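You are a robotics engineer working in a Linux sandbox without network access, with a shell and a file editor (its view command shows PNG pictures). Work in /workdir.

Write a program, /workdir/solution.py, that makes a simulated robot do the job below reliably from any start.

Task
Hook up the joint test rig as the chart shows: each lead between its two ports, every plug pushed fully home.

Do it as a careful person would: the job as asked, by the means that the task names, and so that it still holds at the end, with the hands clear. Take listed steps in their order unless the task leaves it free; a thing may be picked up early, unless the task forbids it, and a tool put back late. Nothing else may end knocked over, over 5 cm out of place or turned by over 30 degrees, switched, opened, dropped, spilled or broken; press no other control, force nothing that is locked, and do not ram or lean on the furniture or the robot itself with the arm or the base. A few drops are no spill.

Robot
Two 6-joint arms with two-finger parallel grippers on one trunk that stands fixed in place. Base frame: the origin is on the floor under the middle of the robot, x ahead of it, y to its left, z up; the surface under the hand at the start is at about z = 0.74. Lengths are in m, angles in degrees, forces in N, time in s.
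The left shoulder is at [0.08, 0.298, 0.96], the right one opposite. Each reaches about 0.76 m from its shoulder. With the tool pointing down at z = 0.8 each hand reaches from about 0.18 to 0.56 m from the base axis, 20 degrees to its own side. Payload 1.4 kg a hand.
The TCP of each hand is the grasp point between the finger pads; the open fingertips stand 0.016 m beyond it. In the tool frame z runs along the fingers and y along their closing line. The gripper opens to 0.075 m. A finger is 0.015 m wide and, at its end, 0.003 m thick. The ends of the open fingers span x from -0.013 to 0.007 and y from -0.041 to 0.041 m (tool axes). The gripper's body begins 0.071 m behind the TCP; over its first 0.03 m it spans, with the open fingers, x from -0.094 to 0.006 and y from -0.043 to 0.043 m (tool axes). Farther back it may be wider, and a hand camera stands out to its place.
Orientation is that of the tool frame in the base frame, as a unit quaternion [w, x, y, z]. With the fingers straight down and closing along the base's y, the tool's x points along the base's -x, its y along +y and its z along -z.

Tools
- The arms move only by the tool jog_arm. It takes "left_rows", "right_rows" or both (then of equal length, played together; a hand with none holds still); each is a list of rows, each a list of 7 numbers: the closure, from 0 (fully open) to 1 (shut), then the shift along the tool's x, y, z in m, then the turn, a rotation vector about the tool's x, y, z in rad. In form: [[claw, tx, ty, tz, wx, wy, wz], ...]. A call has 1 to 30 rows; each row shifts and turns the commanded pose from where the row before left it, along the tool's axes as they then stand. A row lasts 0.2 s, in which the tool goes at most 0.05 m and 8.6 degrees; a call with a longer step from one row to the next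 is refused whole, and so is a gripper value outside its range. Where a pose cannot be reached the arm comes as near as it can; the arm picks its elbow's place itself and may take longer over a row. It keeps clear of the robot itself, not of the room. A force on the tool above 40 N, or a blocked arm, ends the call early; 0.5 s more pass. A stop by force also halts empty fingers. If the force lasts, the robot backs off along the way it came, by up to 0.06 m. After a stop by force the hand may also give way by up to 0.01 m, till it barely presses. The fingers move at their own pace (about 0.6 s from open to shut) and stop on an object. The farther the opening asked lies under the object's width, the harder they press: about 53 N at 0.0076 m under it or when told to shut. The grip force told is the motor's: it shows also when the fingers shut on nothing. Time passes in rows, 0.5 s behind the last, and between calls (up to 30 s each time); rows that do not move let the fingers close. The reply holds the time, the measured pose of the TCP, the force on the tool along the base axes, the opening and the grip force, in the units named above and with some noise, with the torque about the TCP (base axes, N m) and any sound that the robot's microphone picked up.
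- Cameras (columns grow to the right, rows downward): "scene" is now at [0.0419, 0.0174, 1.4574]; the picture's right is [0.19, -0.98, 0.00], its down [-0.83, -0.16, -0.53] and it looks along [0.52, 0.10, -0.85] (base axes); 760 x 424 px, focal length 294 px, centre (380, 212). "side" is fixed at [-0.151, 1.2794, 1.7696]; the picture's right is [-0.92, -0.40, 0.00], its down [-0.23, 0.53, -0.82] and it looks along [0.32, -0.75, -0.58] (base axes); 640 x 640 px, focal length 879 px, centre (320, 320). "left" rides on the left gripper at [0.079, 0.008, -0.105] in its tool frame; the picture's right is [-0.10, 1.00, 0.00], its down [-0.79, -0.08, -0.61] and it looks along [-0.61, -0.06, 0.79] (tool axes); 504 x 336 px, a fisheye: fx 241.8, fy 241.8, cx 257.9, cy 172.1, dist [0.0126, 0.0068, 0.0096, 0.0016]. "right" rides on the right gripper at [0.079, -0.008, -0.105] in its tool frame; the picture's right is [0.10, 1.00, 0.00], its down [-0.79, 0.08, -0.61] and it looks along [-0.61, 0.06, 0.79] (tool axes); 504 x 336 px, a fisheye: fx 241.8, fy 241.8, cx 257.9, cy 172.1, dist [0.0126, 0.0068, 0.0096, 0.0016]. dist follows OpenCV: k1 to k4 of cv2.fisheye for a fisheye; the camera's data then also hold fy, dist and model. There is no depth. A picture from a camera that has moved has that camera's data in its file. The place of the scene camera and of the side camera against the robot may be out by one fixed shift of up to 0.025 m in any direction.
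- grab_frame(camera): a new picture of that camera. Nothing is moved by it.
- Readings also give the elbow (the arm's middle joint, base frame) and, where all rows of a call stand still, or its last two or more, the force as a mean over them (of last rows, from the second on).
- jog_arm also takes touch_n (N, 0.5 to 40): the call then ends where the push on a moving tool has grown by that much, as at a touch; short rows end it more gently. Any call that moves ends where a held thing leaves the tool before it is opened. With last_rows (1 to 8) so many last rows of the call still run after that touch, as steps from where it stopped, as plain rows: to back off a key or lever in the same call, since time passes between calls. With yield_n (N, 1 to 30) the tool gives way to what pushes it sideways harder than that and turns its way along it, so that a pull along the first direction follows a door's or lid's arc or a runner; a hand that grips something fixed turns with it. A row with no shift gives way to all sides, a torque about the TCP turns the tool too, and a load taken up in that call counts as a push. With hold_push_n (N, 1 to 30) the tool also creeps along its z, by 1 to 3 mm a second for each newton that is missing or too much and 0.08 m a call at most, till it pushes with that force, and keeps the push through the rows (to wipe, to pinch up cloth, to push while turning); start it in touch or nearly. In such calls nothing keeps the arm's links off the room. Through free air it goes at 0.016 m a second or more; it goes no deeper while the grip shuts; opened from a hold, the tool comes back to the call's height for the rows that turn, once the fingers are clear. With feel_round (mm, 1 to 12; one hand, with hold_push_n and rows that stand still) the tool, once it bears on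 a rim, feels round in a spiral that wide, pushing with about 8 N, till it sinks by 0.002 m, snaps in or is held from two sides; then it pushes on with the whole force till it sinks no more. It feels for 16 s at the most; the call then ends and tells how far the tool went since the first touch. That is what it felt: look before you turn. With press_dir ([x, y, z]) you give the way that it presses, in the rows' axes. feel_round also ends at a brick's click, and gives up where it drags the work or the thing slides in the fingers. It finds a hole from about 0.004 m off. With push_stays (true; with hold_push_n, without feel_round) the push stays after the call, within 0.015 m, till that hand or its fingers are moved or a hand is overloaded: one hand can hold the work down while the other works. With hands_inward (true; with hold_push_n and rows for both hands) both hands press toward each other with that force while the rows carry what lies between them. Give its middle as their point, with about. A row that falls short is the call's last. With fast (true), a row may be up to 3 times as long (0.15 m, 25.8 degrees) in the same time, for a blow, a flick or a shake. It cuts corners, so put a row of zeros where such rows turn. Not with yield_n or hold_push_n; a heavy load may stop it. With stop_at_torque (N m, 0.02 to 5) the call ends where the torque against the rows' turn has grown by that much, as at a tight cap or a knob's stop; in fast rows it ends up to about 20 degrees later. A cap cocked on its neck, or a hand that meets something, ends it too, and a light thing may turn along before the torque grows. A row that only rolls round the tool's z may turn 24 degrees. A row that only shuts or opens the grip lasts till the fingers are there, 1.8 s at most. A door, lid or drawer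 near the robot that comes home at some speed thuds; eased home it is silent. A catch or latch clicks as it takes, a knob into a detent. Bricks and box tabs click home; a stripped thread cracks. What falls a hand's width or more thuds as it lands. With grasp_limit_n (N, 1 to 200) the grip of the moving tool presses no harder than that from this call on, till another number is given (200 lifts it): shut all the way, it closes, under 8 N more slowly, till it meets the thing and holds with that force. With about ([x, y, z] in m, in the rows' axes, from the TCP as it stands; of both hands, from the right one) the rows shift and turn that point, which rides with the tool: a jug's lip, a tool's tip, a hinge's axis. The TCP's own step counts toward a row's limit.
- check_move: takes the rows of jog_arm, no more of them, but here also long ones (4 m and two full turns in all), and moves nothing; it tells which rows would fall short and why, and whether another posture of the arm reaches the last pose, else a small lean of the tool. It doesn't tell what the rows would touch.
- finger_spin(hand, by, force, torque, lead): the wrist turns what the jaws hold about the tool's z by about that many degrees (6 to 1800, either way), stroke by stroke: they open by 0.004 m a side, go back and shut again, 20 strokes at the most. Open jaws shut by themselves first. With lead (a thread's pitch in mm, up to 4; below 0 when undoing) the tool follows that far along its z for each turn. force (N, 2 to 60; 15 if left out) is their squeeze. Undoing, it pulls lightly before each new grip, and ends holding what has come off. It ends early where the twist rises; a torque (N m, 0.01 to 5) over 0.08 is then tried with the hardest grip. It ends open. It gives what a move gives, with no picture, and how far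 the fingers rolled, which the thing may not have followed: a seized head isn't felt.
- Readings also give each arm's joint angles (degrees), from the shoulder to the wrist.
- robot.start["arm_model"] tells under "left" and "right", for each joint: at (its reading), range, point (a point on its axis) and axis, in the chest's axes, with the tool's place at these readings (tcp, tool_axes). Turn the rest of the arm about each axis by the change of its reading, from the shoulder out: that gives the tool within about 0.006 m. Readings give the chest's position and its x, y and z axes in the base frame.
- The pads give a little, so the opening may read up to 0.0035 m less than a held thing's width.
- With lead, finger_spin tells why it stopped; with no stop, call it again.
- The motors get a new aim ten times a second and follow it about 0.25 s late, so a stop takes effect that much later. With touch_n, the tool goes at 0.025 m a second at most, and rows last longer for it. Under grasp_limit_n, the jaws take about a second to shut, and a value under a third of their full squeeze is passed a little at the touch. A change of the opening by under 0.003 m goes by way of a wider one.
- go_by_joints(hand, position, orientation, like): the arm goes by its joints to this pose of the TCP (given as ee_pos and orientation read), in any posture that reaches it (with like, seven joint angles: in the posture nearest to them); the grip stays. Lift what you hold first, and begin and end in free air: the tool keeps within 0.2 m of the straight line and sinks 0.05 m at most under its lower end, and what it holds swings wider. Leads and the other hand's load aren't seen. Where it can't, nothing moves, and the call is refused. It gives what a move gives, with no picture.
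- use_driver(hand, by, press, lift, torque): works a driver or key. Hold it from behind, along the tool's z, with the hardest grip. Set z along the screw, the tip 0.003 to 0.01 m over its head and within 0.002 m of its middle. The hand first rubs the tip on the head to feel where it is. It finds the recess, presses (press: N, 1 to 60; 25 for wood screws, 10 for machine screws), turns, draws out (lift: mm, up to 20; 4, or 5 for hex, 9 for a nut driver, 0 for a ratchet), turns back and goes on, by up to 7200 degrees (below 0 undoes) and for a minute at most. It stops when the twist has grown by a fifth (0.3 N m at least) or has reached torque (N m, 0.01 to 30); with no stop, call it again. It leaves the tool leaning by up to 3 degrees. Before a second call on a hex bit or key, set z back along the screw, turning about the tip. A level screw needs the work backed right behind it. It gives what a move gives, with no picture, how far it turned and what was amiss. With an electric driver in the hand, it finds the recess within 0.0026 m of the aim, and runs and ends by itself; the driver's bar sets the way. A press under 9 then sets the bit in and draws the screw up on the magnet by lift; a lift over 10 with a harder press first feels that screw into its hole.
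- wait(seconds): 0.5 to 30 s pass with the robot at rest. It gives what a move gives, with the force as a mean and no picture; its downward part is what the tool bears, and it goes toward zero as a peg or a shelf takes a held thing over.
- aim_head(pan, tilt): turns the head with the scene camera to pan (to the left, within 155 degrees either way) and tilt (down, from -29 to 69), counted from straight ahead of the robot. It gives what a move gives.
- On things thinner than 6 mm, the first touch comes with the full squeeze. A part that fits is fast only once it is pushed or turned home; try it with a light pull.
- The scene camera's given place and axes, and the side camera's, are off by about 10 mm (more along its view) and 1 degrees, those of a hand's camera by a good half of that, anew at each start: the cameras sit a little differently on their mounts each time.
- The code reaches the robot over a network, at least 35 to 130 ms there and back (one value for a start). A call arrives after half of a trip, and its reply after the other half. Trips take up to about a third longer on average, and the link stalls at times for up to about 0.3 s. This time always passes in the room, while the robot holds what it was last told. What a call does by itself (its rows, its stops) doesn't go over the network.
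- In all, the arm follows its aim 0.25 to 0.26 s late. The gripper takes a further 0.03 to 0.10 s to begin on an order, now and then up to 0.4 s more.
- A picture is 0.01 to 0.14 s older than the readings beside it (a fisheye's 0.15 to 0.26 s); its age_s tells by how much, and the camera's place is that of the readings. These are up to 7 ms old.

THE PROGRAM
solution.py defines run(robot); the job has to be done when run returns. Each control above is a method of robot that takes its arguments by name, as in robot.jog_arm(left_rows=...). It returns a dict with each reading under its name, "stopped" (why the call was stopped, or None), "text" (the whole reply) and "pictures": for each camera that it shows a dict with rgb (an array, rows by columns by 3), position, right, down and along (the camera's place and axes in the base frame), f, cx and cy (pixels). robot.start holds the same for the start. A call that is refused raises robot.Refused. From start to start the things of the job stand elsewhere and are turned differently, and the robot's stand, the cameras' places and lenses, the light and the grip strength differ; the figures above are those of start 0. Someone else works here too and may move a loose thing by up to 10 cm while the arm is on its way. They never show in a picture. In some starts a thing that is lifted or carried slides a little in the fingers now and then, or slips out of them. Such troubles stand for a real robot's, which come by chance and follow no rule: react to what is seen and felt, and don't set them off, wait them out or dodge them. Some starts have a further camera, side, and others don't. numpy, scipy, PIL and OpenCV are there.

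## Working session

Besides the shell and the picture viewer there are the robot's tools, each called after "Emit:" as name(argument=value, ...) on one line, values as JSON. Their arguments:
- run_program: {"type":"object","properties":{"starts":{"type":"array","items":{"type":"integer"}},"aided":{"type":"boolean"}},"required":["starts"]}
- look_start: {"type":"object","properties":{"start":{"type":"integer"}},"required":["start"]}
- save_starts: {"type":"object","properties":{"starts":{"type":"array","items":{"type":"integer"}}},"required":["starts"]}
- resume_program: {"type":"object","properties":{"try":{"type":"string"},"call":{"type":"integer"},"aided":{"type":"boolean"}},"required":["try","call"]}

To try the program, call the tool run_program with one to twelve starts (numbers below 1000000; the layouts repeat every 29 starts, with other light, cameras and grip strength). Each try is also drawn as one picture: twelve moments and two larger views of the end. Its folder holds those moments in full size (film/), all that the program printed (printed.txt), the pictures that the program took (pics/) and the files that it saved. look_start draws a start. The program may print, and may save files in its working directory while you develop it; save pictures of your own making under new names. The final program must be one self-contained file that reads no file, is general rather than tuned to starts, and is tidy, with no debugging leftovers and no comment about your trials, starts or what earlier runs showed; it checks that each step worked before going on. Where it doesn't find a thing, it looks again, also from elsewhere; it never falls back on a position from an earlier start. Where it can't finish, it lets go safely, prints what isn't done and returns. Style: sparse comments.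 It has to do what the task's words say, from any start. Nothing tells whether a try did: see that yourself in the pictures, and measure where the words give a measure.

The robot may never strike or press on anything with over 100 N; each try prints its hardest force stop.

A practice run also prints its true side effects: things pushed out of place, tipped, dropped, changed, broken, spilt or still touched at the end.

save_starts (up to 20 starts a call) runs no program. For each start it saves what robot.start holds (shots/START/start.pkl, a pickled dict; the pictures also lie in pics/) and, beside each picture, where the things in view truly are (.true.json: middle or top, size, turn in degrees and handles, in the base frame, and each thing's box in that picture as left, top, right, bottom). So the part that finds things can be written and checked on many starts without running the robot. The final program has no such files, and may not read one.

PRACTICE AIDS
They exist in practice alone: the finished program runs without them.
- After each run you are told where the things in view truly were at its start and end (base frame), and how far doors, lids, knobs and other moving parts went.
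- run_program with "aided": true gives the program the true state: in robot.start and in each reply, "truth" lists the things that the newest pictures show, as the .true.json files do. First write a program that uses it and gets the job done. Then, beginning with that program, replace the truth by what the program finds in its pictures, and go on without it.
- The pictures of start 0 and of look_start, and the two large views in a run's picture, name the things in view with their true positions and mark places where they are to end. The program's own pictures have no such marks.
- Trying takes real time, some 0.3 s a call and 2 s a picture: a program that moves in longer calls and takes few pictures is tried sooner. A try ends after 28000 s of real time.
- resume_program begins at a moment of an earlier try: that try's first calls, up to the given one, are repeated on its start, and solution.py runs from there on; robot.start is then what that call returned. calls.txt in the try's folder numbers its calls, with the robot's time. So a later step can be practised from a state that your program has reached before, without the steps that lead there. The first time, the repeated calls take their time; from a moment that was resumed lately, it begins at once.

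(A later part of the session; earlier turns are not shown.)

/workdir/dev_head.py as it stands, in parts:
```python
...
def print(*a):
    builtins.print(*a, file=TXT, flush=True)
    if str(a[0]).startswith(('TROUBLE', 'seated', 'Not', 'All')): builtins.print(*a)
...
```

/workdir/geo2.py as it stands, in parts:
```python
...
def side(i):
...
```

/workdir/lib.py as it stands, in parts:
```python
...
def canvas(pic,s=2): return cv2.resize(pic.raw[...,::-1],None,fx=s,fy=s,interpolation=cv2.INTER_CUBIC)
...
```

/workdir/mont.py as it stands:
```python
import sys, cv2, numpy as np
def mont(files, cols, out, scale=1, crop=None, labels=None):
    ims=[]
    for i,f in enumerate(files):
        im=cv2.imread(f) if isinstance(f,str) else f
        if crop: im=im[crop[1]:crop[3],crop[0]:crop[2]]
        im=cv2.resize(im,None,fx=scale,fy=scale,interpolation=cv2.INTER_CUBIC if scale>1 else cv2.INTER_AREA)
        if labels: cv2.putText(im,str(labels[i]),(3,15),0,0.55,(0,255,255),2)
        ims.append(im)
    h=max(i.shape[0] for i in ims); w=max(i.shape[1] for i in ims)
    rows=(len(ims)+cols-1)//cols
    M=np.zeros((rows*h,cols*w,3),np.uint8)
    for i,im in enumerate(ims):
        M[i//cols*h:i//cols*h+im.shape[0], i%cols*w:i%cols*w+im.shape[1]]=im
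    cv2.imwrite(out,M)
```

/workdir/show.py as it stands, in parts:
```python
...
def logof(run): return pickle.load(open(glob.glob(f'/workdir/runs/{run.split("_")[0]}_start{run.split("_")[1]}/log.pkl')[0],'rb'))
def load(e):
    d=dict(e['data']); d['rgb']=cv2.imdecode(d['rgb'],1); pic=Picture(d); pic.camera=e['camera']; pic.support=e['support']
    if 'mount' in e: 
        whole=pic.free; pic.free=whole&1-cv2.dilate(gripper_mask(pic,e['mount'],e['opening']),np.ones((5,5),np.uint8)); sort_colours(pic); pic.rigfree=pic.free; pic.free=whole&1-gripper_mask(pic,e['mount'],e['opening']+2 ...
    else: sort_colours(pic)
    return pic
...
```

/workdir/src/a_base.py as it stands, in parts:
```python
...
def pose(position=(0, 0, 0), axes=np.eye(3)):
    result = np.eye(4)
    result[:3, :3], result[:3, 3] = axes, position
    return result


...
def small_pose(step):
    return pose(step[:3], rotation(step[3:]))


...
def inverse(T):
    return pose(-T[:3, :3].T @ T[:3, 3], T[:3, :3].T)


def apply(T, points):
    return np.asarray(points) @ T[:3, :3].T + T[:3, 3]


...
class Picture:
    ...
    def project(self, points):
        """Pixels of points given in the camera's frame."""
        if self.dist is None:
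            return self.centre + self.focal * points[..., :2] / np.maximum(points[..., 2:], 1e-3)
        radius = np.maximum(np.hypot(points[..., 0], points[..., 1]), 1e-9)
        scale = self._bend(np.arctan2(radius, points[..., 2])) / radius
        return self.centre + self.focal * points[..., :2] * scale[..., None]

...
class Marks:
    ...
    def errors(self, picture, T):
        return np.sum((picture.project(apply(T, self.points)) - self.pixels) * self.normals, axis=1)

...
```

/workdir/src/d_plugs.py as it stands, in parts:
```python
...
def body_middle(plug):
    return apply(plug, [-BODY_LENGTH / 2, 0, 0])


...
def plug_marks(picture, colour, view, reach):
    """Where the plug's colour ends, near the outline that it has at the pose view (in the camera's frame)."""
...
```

Emit:
resume_program(try="014_start9", call=13)

```text
start 9: the program ran to its end; ended at 37 s after 21 calls; force stops 0; side effects: none; picture: runs/015_start9/film.png
truly, at the start (base frame, m): orange lead middle [0.354, 0.222, 0.744]; orange plug middle [0.47, 0.283, 0.748], turned -81.0 degrees; orange plug middle [0.489, 0.205, 0.748], turned -80.0 degrees; green lead middle [0.359, 0.021, 0.744]; green plug middle [0.492, 0.019, 0.748], turned -108.0 degrees; green plug middle [0.466, -0.057, 0.748], turned -108.0 degrees; grey lead middle [0.242, 0.255, 0.743]; grey plug middle [0.352, 0.326, 0.748], turned -76.0 degrees; grey plug middle [0.377, 0.237, 0.749], turned -82.0 degrees; yellow lead middle [0.278, -0.052, 0.744]; yellow plug middle [0.41, -0.016, 0.749], turned -88.0 degrees; yellow plug middle [0.399, -0.091, 0.748], turned -89.0 degrees; blue lead middle [0.335, 0.174, 0.748]; blue plug middle [0.469, 0.145, 0.749], turned -117.0 degrees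; blue plug middle [0.42, 0.078, 0.748], turned -119.0 degrees; manifold middle [0.308, -0.348, 0.746], turned -80.0 degrees
truly, at the end (base frame, m): orange lead middle [0.354, 0.222, 0.744]; orange plug middle [0.47, 0.283, 0.748], turned -81.0 degrees; orange plug middle [0.489, 0.205, 0.748], turned -80.0 degrees; green lead middle [0.359, 0.021, 0.744]; green plug middle [0.492, 0.019, 0.748], turned -108.0 degrees; green plug middle [0.466, -0.057, 0.748], turned -108.0 degrees; grey lead middle [0.242, 0.255, 0.743]; grey plug middle [0.352, 0.326, 0.748], turned -76.0 degrees; grey plug middle [0.377, 0.237, 0.749], turned -82.0 degrees; yellow lead middle [0.278, -0.052, 0.744]; yellow plug middle [0.41, -0.016, 0.749], turned -88.0 degrees; yellow plug middle [0.399, -0.091, 0.748], turned -89.0 degrees; blue lead middle [0.335, 0.174, 0.748]; blue plug middle [0.469, 0.145, 0.749], turned -117.0 degrees; blue plug middle [0.42, 0.078, 0.748], turned -119.0 degrees; coupling middle [0.308, -0.468, 0.749], turned -70.0 degrees
every row is in reach
[0.3452, 0.3231, 0.7825] [-2.4, 7.7, 0.0, 157.6, -22.3, 97.1, 12.5] [-0.5, -0.3, 1.1] [0.0, 0.04, -0.01] [0.1132, 0.3039, 1.2224] None
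every row is in reach
[0.3464, 0.3233, 0.7803] [-2.4, 8.5, 0.0, 157.6, -23.3, 97.0, 12.5] [-0.4, -0.2, 0.3] [0.02, 0.02, -0.01] [0.1184, 0.302, 1.2228] None
every row is in reach
[0.3471, 0.3238, 0.7774] [-2.5, 9.6, 0.0, 157.6, -24.4, 97.0, 12.5] [-0.2, 0.0, 0.9] [0.01, 0.01, -0.01] [0.1226, 0.3045, 1.2198] None
every row is in reach
[0.3477, 0.3233, 0.7753] [-2.4, 10.4, 0.0, 157.6, -25.3, 97.1, 12.5] [-0.4, 0.3, 1.9] [0.01, 0.03, -0.02] [0.128, 0.3021, 1.2214] None
every row is in reach
[0.3485, 0.323, 0.7723] [-2.4, 11.5, 0.0, 157.7, -26.5, 97.1, 12.5] [-1.1, 0.4, 1.2] [-0.01, 0.03, 0.03] [0.1316, 0.3021, 1.2211] None
every row is in reach
[0.3492, 0.323, 0.7698] [-2.4, 12.4, 0.0, 157.7, -27.6, 97.1, 12.5] [-0.6, -0.4, 0.8] [0.01, 0.03, -0.03] [0.1368, 0.3002, 1.2173] None
every row is in reach
[0.3498, 0.3231, 0.7671] [-2.4, 13.4, 0.0, 157.7, -28.6, 97.1, 12.5] [0.0, -0.7, 1.0] [0.0, 0.06, 0.03] [0.144, 0.3023, 1.2154] None
every row is in reach
[0.3504, 0.3234, 0.7635] [-2.5, 14.8, 0.0, 157.7, -30.0, 97.1, 12.5] [-0.7, -0.1, 2.0] [0.01, 0.03, -0.01] [0.1491, 0.3034, 1.2149] None
every row is in reach
[0.35, 0.3232, 0.7617] [-2.4, 15.3, 0.0, 157.7, -30.5, 97.1, 12.5] [-2.8, 1.4, 5.9] [-0.06, 0.04, -0.05] [0.1488, 0.3031, 1.2183] None
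```

```bash
cd /workdir && ls runs/015_start9/pics | tail; python - <<'EOF'
import cv2,glob
from mont import mont
f=sorted(glob.glob('/workdir/runs/015_start9/pics/*scene.png'))[-1:]+sorted(glob.glob('/workdir/runs/015_start9/pics/*side.png'))[-1:]
ims=[cv2.imread(x) for x in f]; ims=[cv2.resize(i,None,fx=800/i.shape[0],fy=800/i.shape[0]) for i in ims]
import numpy as np
cv2.imwrite('v/a.png',np.hstack(ims)[:, :2200])
EOF
```

```text
017_left.json
017_left.png
039_scene.json
039_scene.png
040_side.json
040_side.png
```

View /workdir/v/a.png

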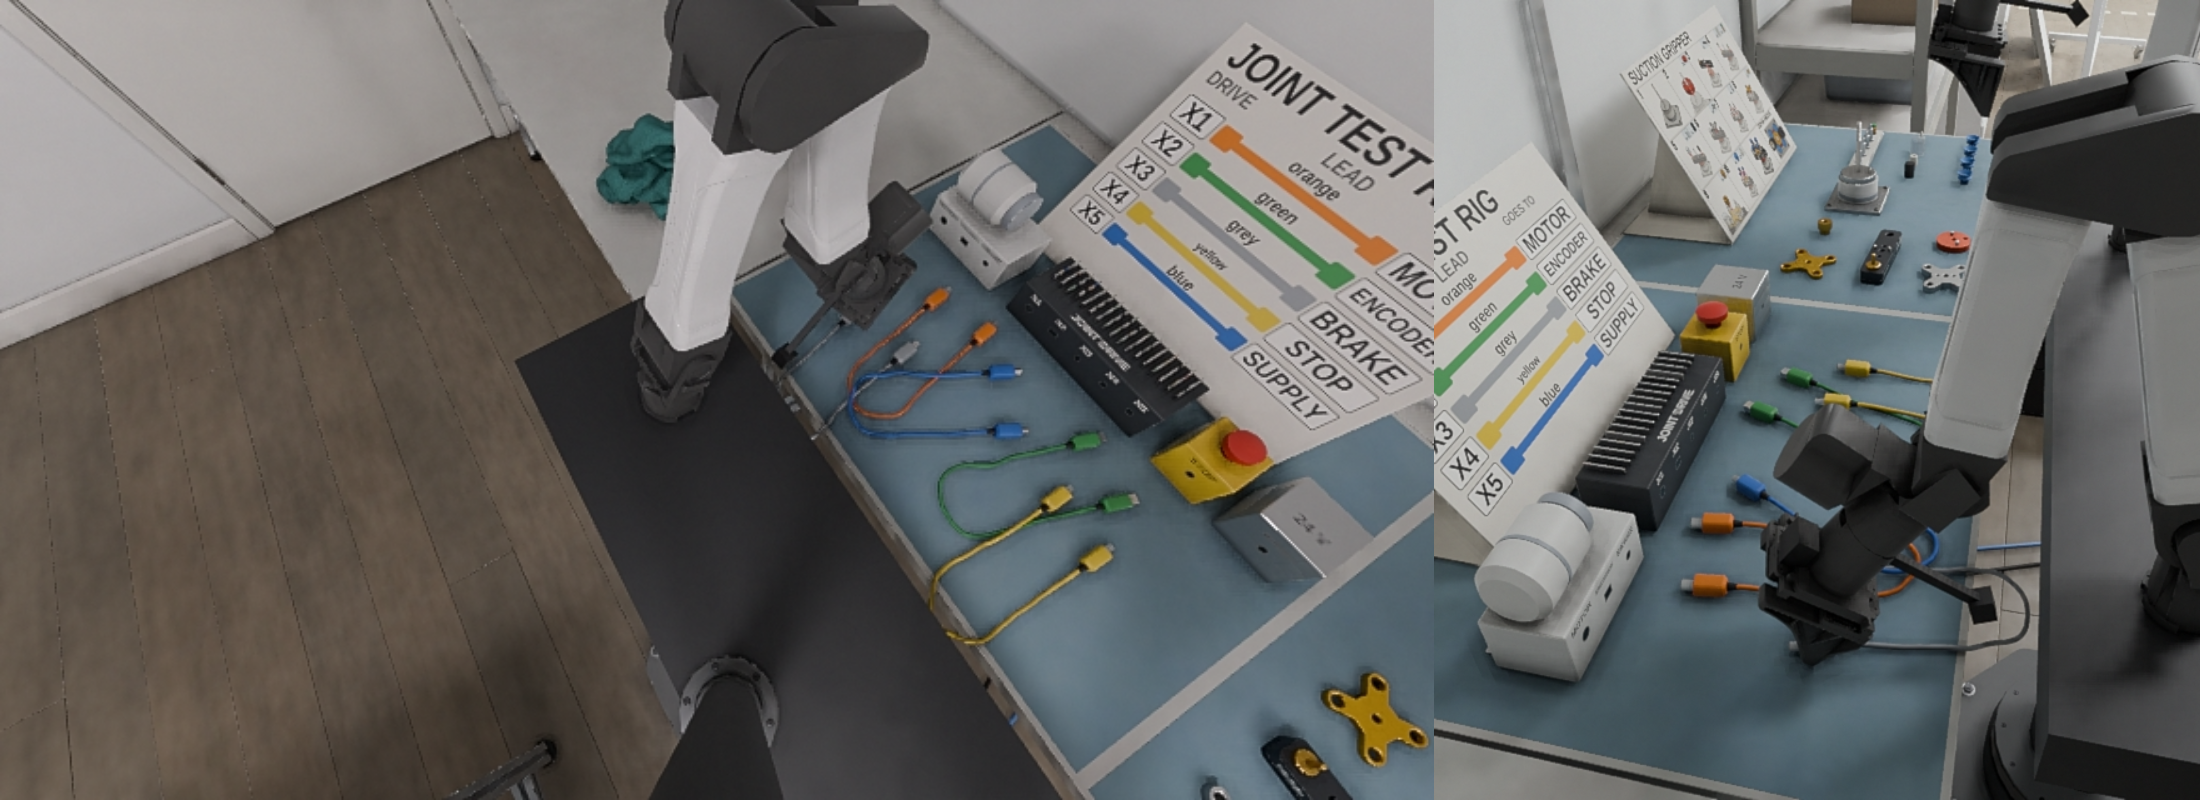

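```bash
cd /workdir && head -9 runs/014_start6/log.txt | cut -c1-150; python - <<'EOF'
from show import *
ims=[]
for run,ks in (('014_5',[4,5,6,7,30]),('014_6',[4,5,6,7]),('014_0',[5,7]),('012_0',[90,91,92,93,94]),('012_5',[9,35])):
    L=logof(run)
    for k in ks:
        e=L[k]; pic=load(e); s=5; im=canvas(pic,s)
        u=(pic.project(apply(inverse(e['mount']),[0,0,.012]))*s).astype(int); im=im[max(0,u[1]-220):u[1]+160,u[0]-145:u[0]+145][::-1,::-1].copy()
        cv2.putText(im,f"{run} {k} {e['tag']}",(2,15),0,.55,(255,255,0)); ims.append(im)
mont(ims,6,'v/a.png')
EOF
```

```text
  0 c5 t5 survey s0.00 loose 
  1 c11 t21 sight s0.87 score 0.90 share 0.90 tool [-1.5 -5.4 57.7 1.5 0.6 -1.6]
  2 c13 t23 sight s0.85 score 0.83 share 0.91 tool [-1.4 -3.0 23.5 -0.2 2.3 -0.5]
  3 c15 t25 sight s0.78 score 0.82 share 0.92 tool [-1.7 -3.8 2.5 -1.2 2.0 -0.8]
  4 c17 t27 sight s0.79 score 0.83 share 0.81 tool [-1.1 1.8 0.2 1.7 1.4 0.7]
  5 c19 t29 shut s0.80 share 0.60 held [1.2 -0.7 -0.3 0.2 -1.0 -0.4] plug [-39.7 -6.3 9.3 -0.1 -1.2 -2.3]
way [1. 0. 0.]
  6 c22 t35 ready s0.86 share 0.38 held [0.9 -0.9 -0.2 0.5 -1.0 -0.7] plug [-33.5 44.1 40.4 -0.3 -0.4 0.4]
  7 c32 t46 in s0.88 share 0.40 held [0.6 -0.9 -0.3 0.4 -0.9 -0.9] plug [-5.0 43.5 35.4 -0.1 -0.3 -0.0]
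```

View /workdir/v/a.png

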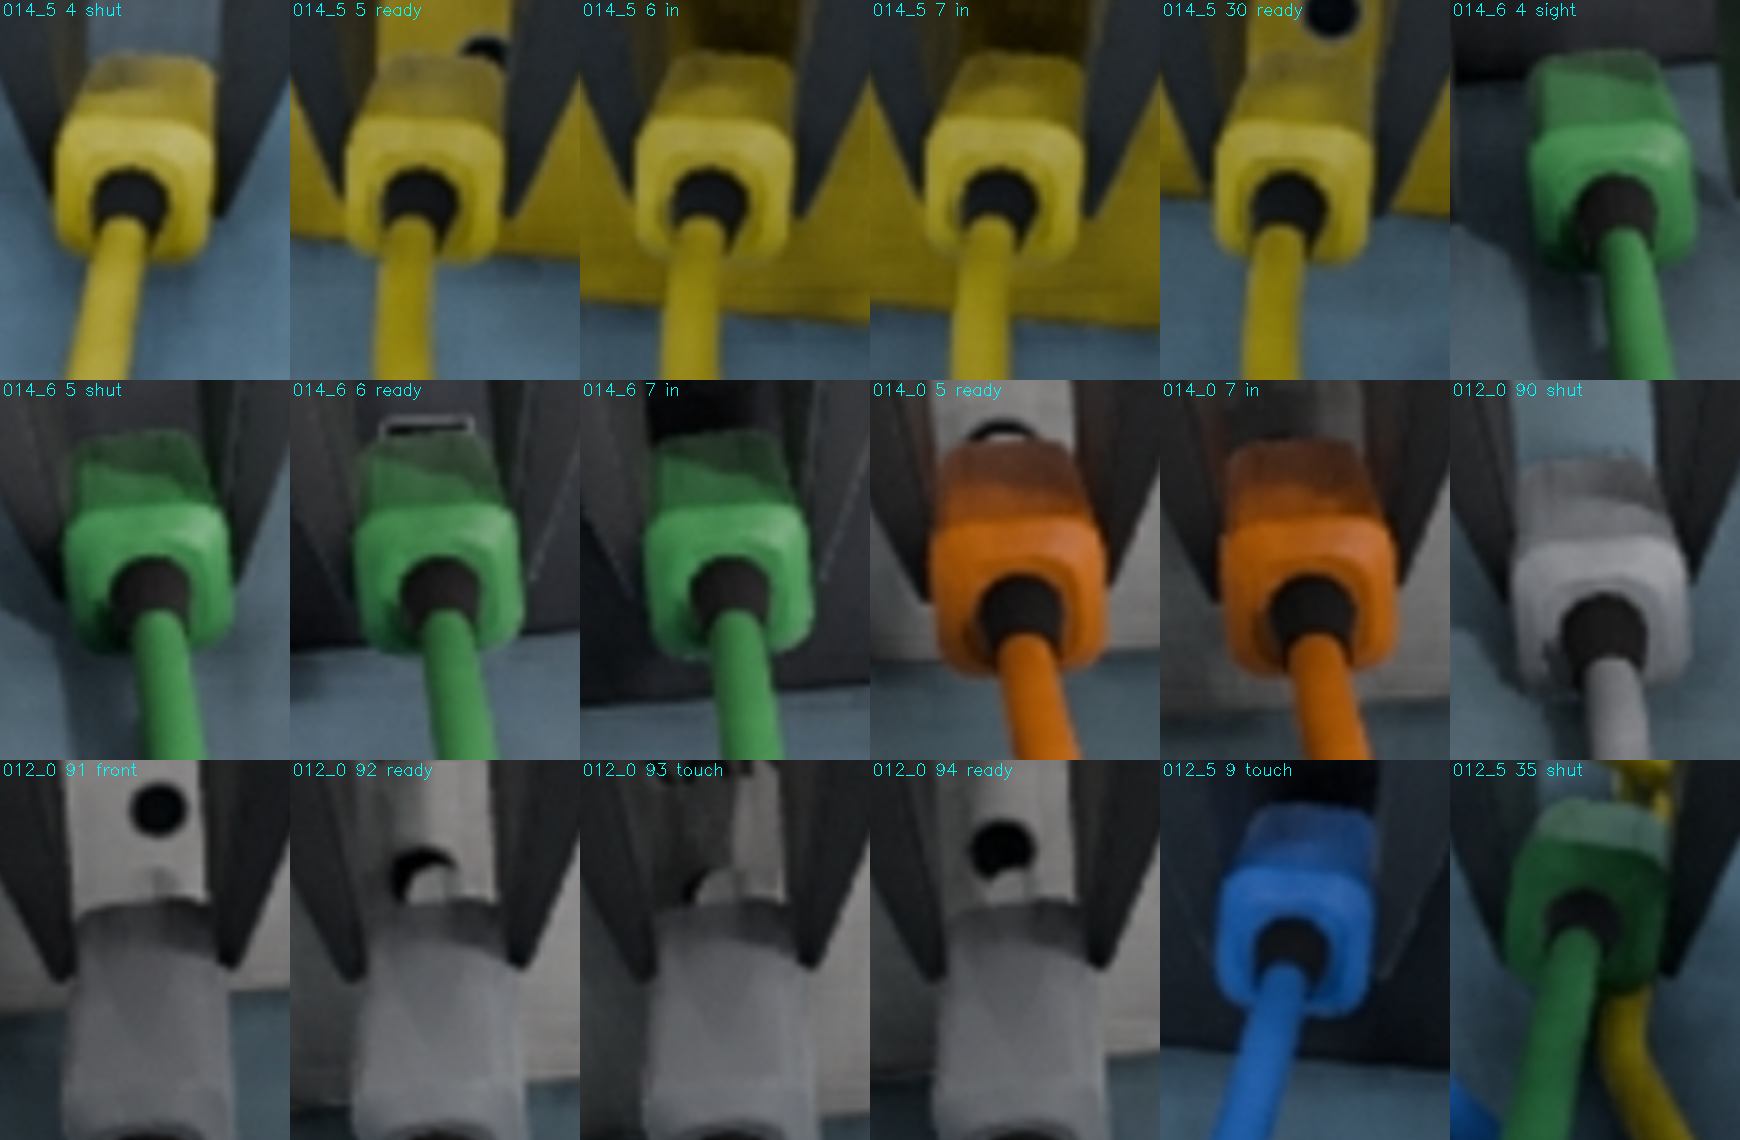

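```bash
cd /workdir && cat > t16.py <<'EOF'
from show import *
from scipy.optimize import least_squares
res=[]
for run in ('012_0','012_5','014_0','014_5','014_6','014_16'):
    L=logof(run); seq=[]
    for e in L:
        if e['tag']=='sight': seq.append(e)
        elif seq:
            seq=[s for s in seq[:3] if s['support']>.6 and s['share']>.7]
            if len(seq)==3:
                pics=[load(s) for s in seq]; marks=[plug_marks(p,s['colour'],s['view'],2)[0] for p,s in zip(pics,seq)]
                P=seq[0]['camera']@seq[0]['view']; mid=pose((-BODY_LENGTH/2,0,0))
                def model(x): return P@mid@small_pose(x[:6]*[MM,MM,MM,DEG,DEG,DEG])@inverse(mid)
                def f(x): return np.concatenate([(m.errors(p,inverse(p.camera)@pose((0,x[7+k]*MM,0))@model(x))+x[6])/m.sigmas for k,(m,p) in enumerate(zip(marks,pics))]+[x[7:]*3])
                r=least_squares(f,np.zeros(10),loss='soft_l1'); M=model(r.x)
                print(run,seq[0]['colour'],body_middle(M)/MM,Rotation.from_matrix(M[:3,:3]).as_euler('xyz')/DEG,'swell',r.x[6].round(2),r.x[7:],'single',np.array([body_middle(s['camera']@s['view'])[[0,2]]/MM for s in seq]).ravel())
            seq=[]
e=logof('012_0')[-1]; print([ (t['name'],t['centre'],t.get('size')) for t in e['truth'] if 'plug' in t['name'] or 'rig' in t['name']])
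print([t['name'] for t in e['truth']])
EOF
python t16.py
```

```text
012_0 orange [-168.9    69.72   10.6 ] [ 1.21 -0.02 10.02] swell -0.62 [-0.08  0.08 -0.  ] single [-165.54    7.57 -165.12    8.48 -164.03    8.52]
012_0 yellow [ -55.19 -250.83    9.49] [  0.33   0.32 -31.3 ] swell 0.4 [-0.08  0.01  0.06] single [-55.65   9.75 -57.05  10.95 -55.76   9.74]
012_0 yellow [-45.99 -39.42  10.96] [-0.53  0.02 16.03] swell -0.15 [ 0.01  0.   -0.01] single [-44.18   9.29 -44.19   9.73 -44.44  10.24]
012_0 grey [-166.73  289.06    9.99] [ 0.72  0.54 12.69] swell 0.06 [-0.26 -0.06  0.46] single [-165.31    8.35 -166.4     9.96 -165.15    9.26]
012_5 blue [-107.32   29.86    9.05] [-0.48 -2.04 14.74] swell -0.31 [-0.02  0.07 -0.06] single [-106.23    8.14 -105.78    8.06 -107.59    9.22]
012_5 yellow [ -68.27 -301.96   10.32] [-0.12 -0.06 -4.36] swell -0.09 [-0.16 -0.06  0.26] single [-67.49   9.65 -65.71   8.89 -64.69   8.88]
014_0 orange [-165.1    70.29    9.92] [1.1 0.4 9.6] swell 0.17 [-0.05  0.11 -0.06] single [-164.32    9.08 -164.13    9.3  -164.21    9.55]
014_5 yellow [ -66.73 -301.6    10.09] [-0.93 -0.25 -4.28] swell -0.12 [-0.25 -0.02  0.29] single [-65.47   9.02 -63.8    8.69 -64.55   9.17]
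014_6 green [-58.45  -7.09  10.16] [ 0.18 -0.69 -2.  ] swell -0.16 [ 0.01 -0.04  0.02] single [-56.89   8.91 -56.6    9.29 -55.99   9.06]
014_16 blue [-57.5  -84.3   10.18] [-1.42 -1.95 -2.97] swell -0.23 [-0.06  0.    0.06] single [-56.02   8.92 -55.61   8.97 -55.55   9.32]
[('orange plug', [0.534, 0.374, 0.775], [0.017, 0.017, 0.044]), ('orange plug', [0.402, 0.104, 0.748], [0.017, 0.017, 0.044]), ('green plug', [0.413, 0.022, 0.748], [0.017, 0.017, 0.043]), ('green plug', [0.407, 0.002, 0.748], [0.017, 0.017, 0.043]), ('grey plug', [0.502, 0.279, 0.75], [0.017, 0.017, 0.043]), ('grey plug', [0.395, 0.321, 0.748], [0.017, 0.017, 0.043]), ('yellow plug', [0.521, 0.064, 0.748], [0.017, 0.017, 0.043]), ('yellow plug', [0.533, -0.071, 0.775], [0.017, 0.017, 0.043]), ('blue plug', [0.487, 0.181, 0.748], [0.017, 0.017, 0.043]), ('blue plug', [0.415, 0.172, 0.749], [0.017, 0.017, 0.043])]
['orange lead', 'orange plug', 'orange plug', 'green lead', 'green plug', 'green plug', 'grey lead', 'grey plug', 'grey plug', 'yellow lead', 'yellow plug', 'yellow plug', 'blue lead', 'blue plug', 'blue plug', 'coupling']
```

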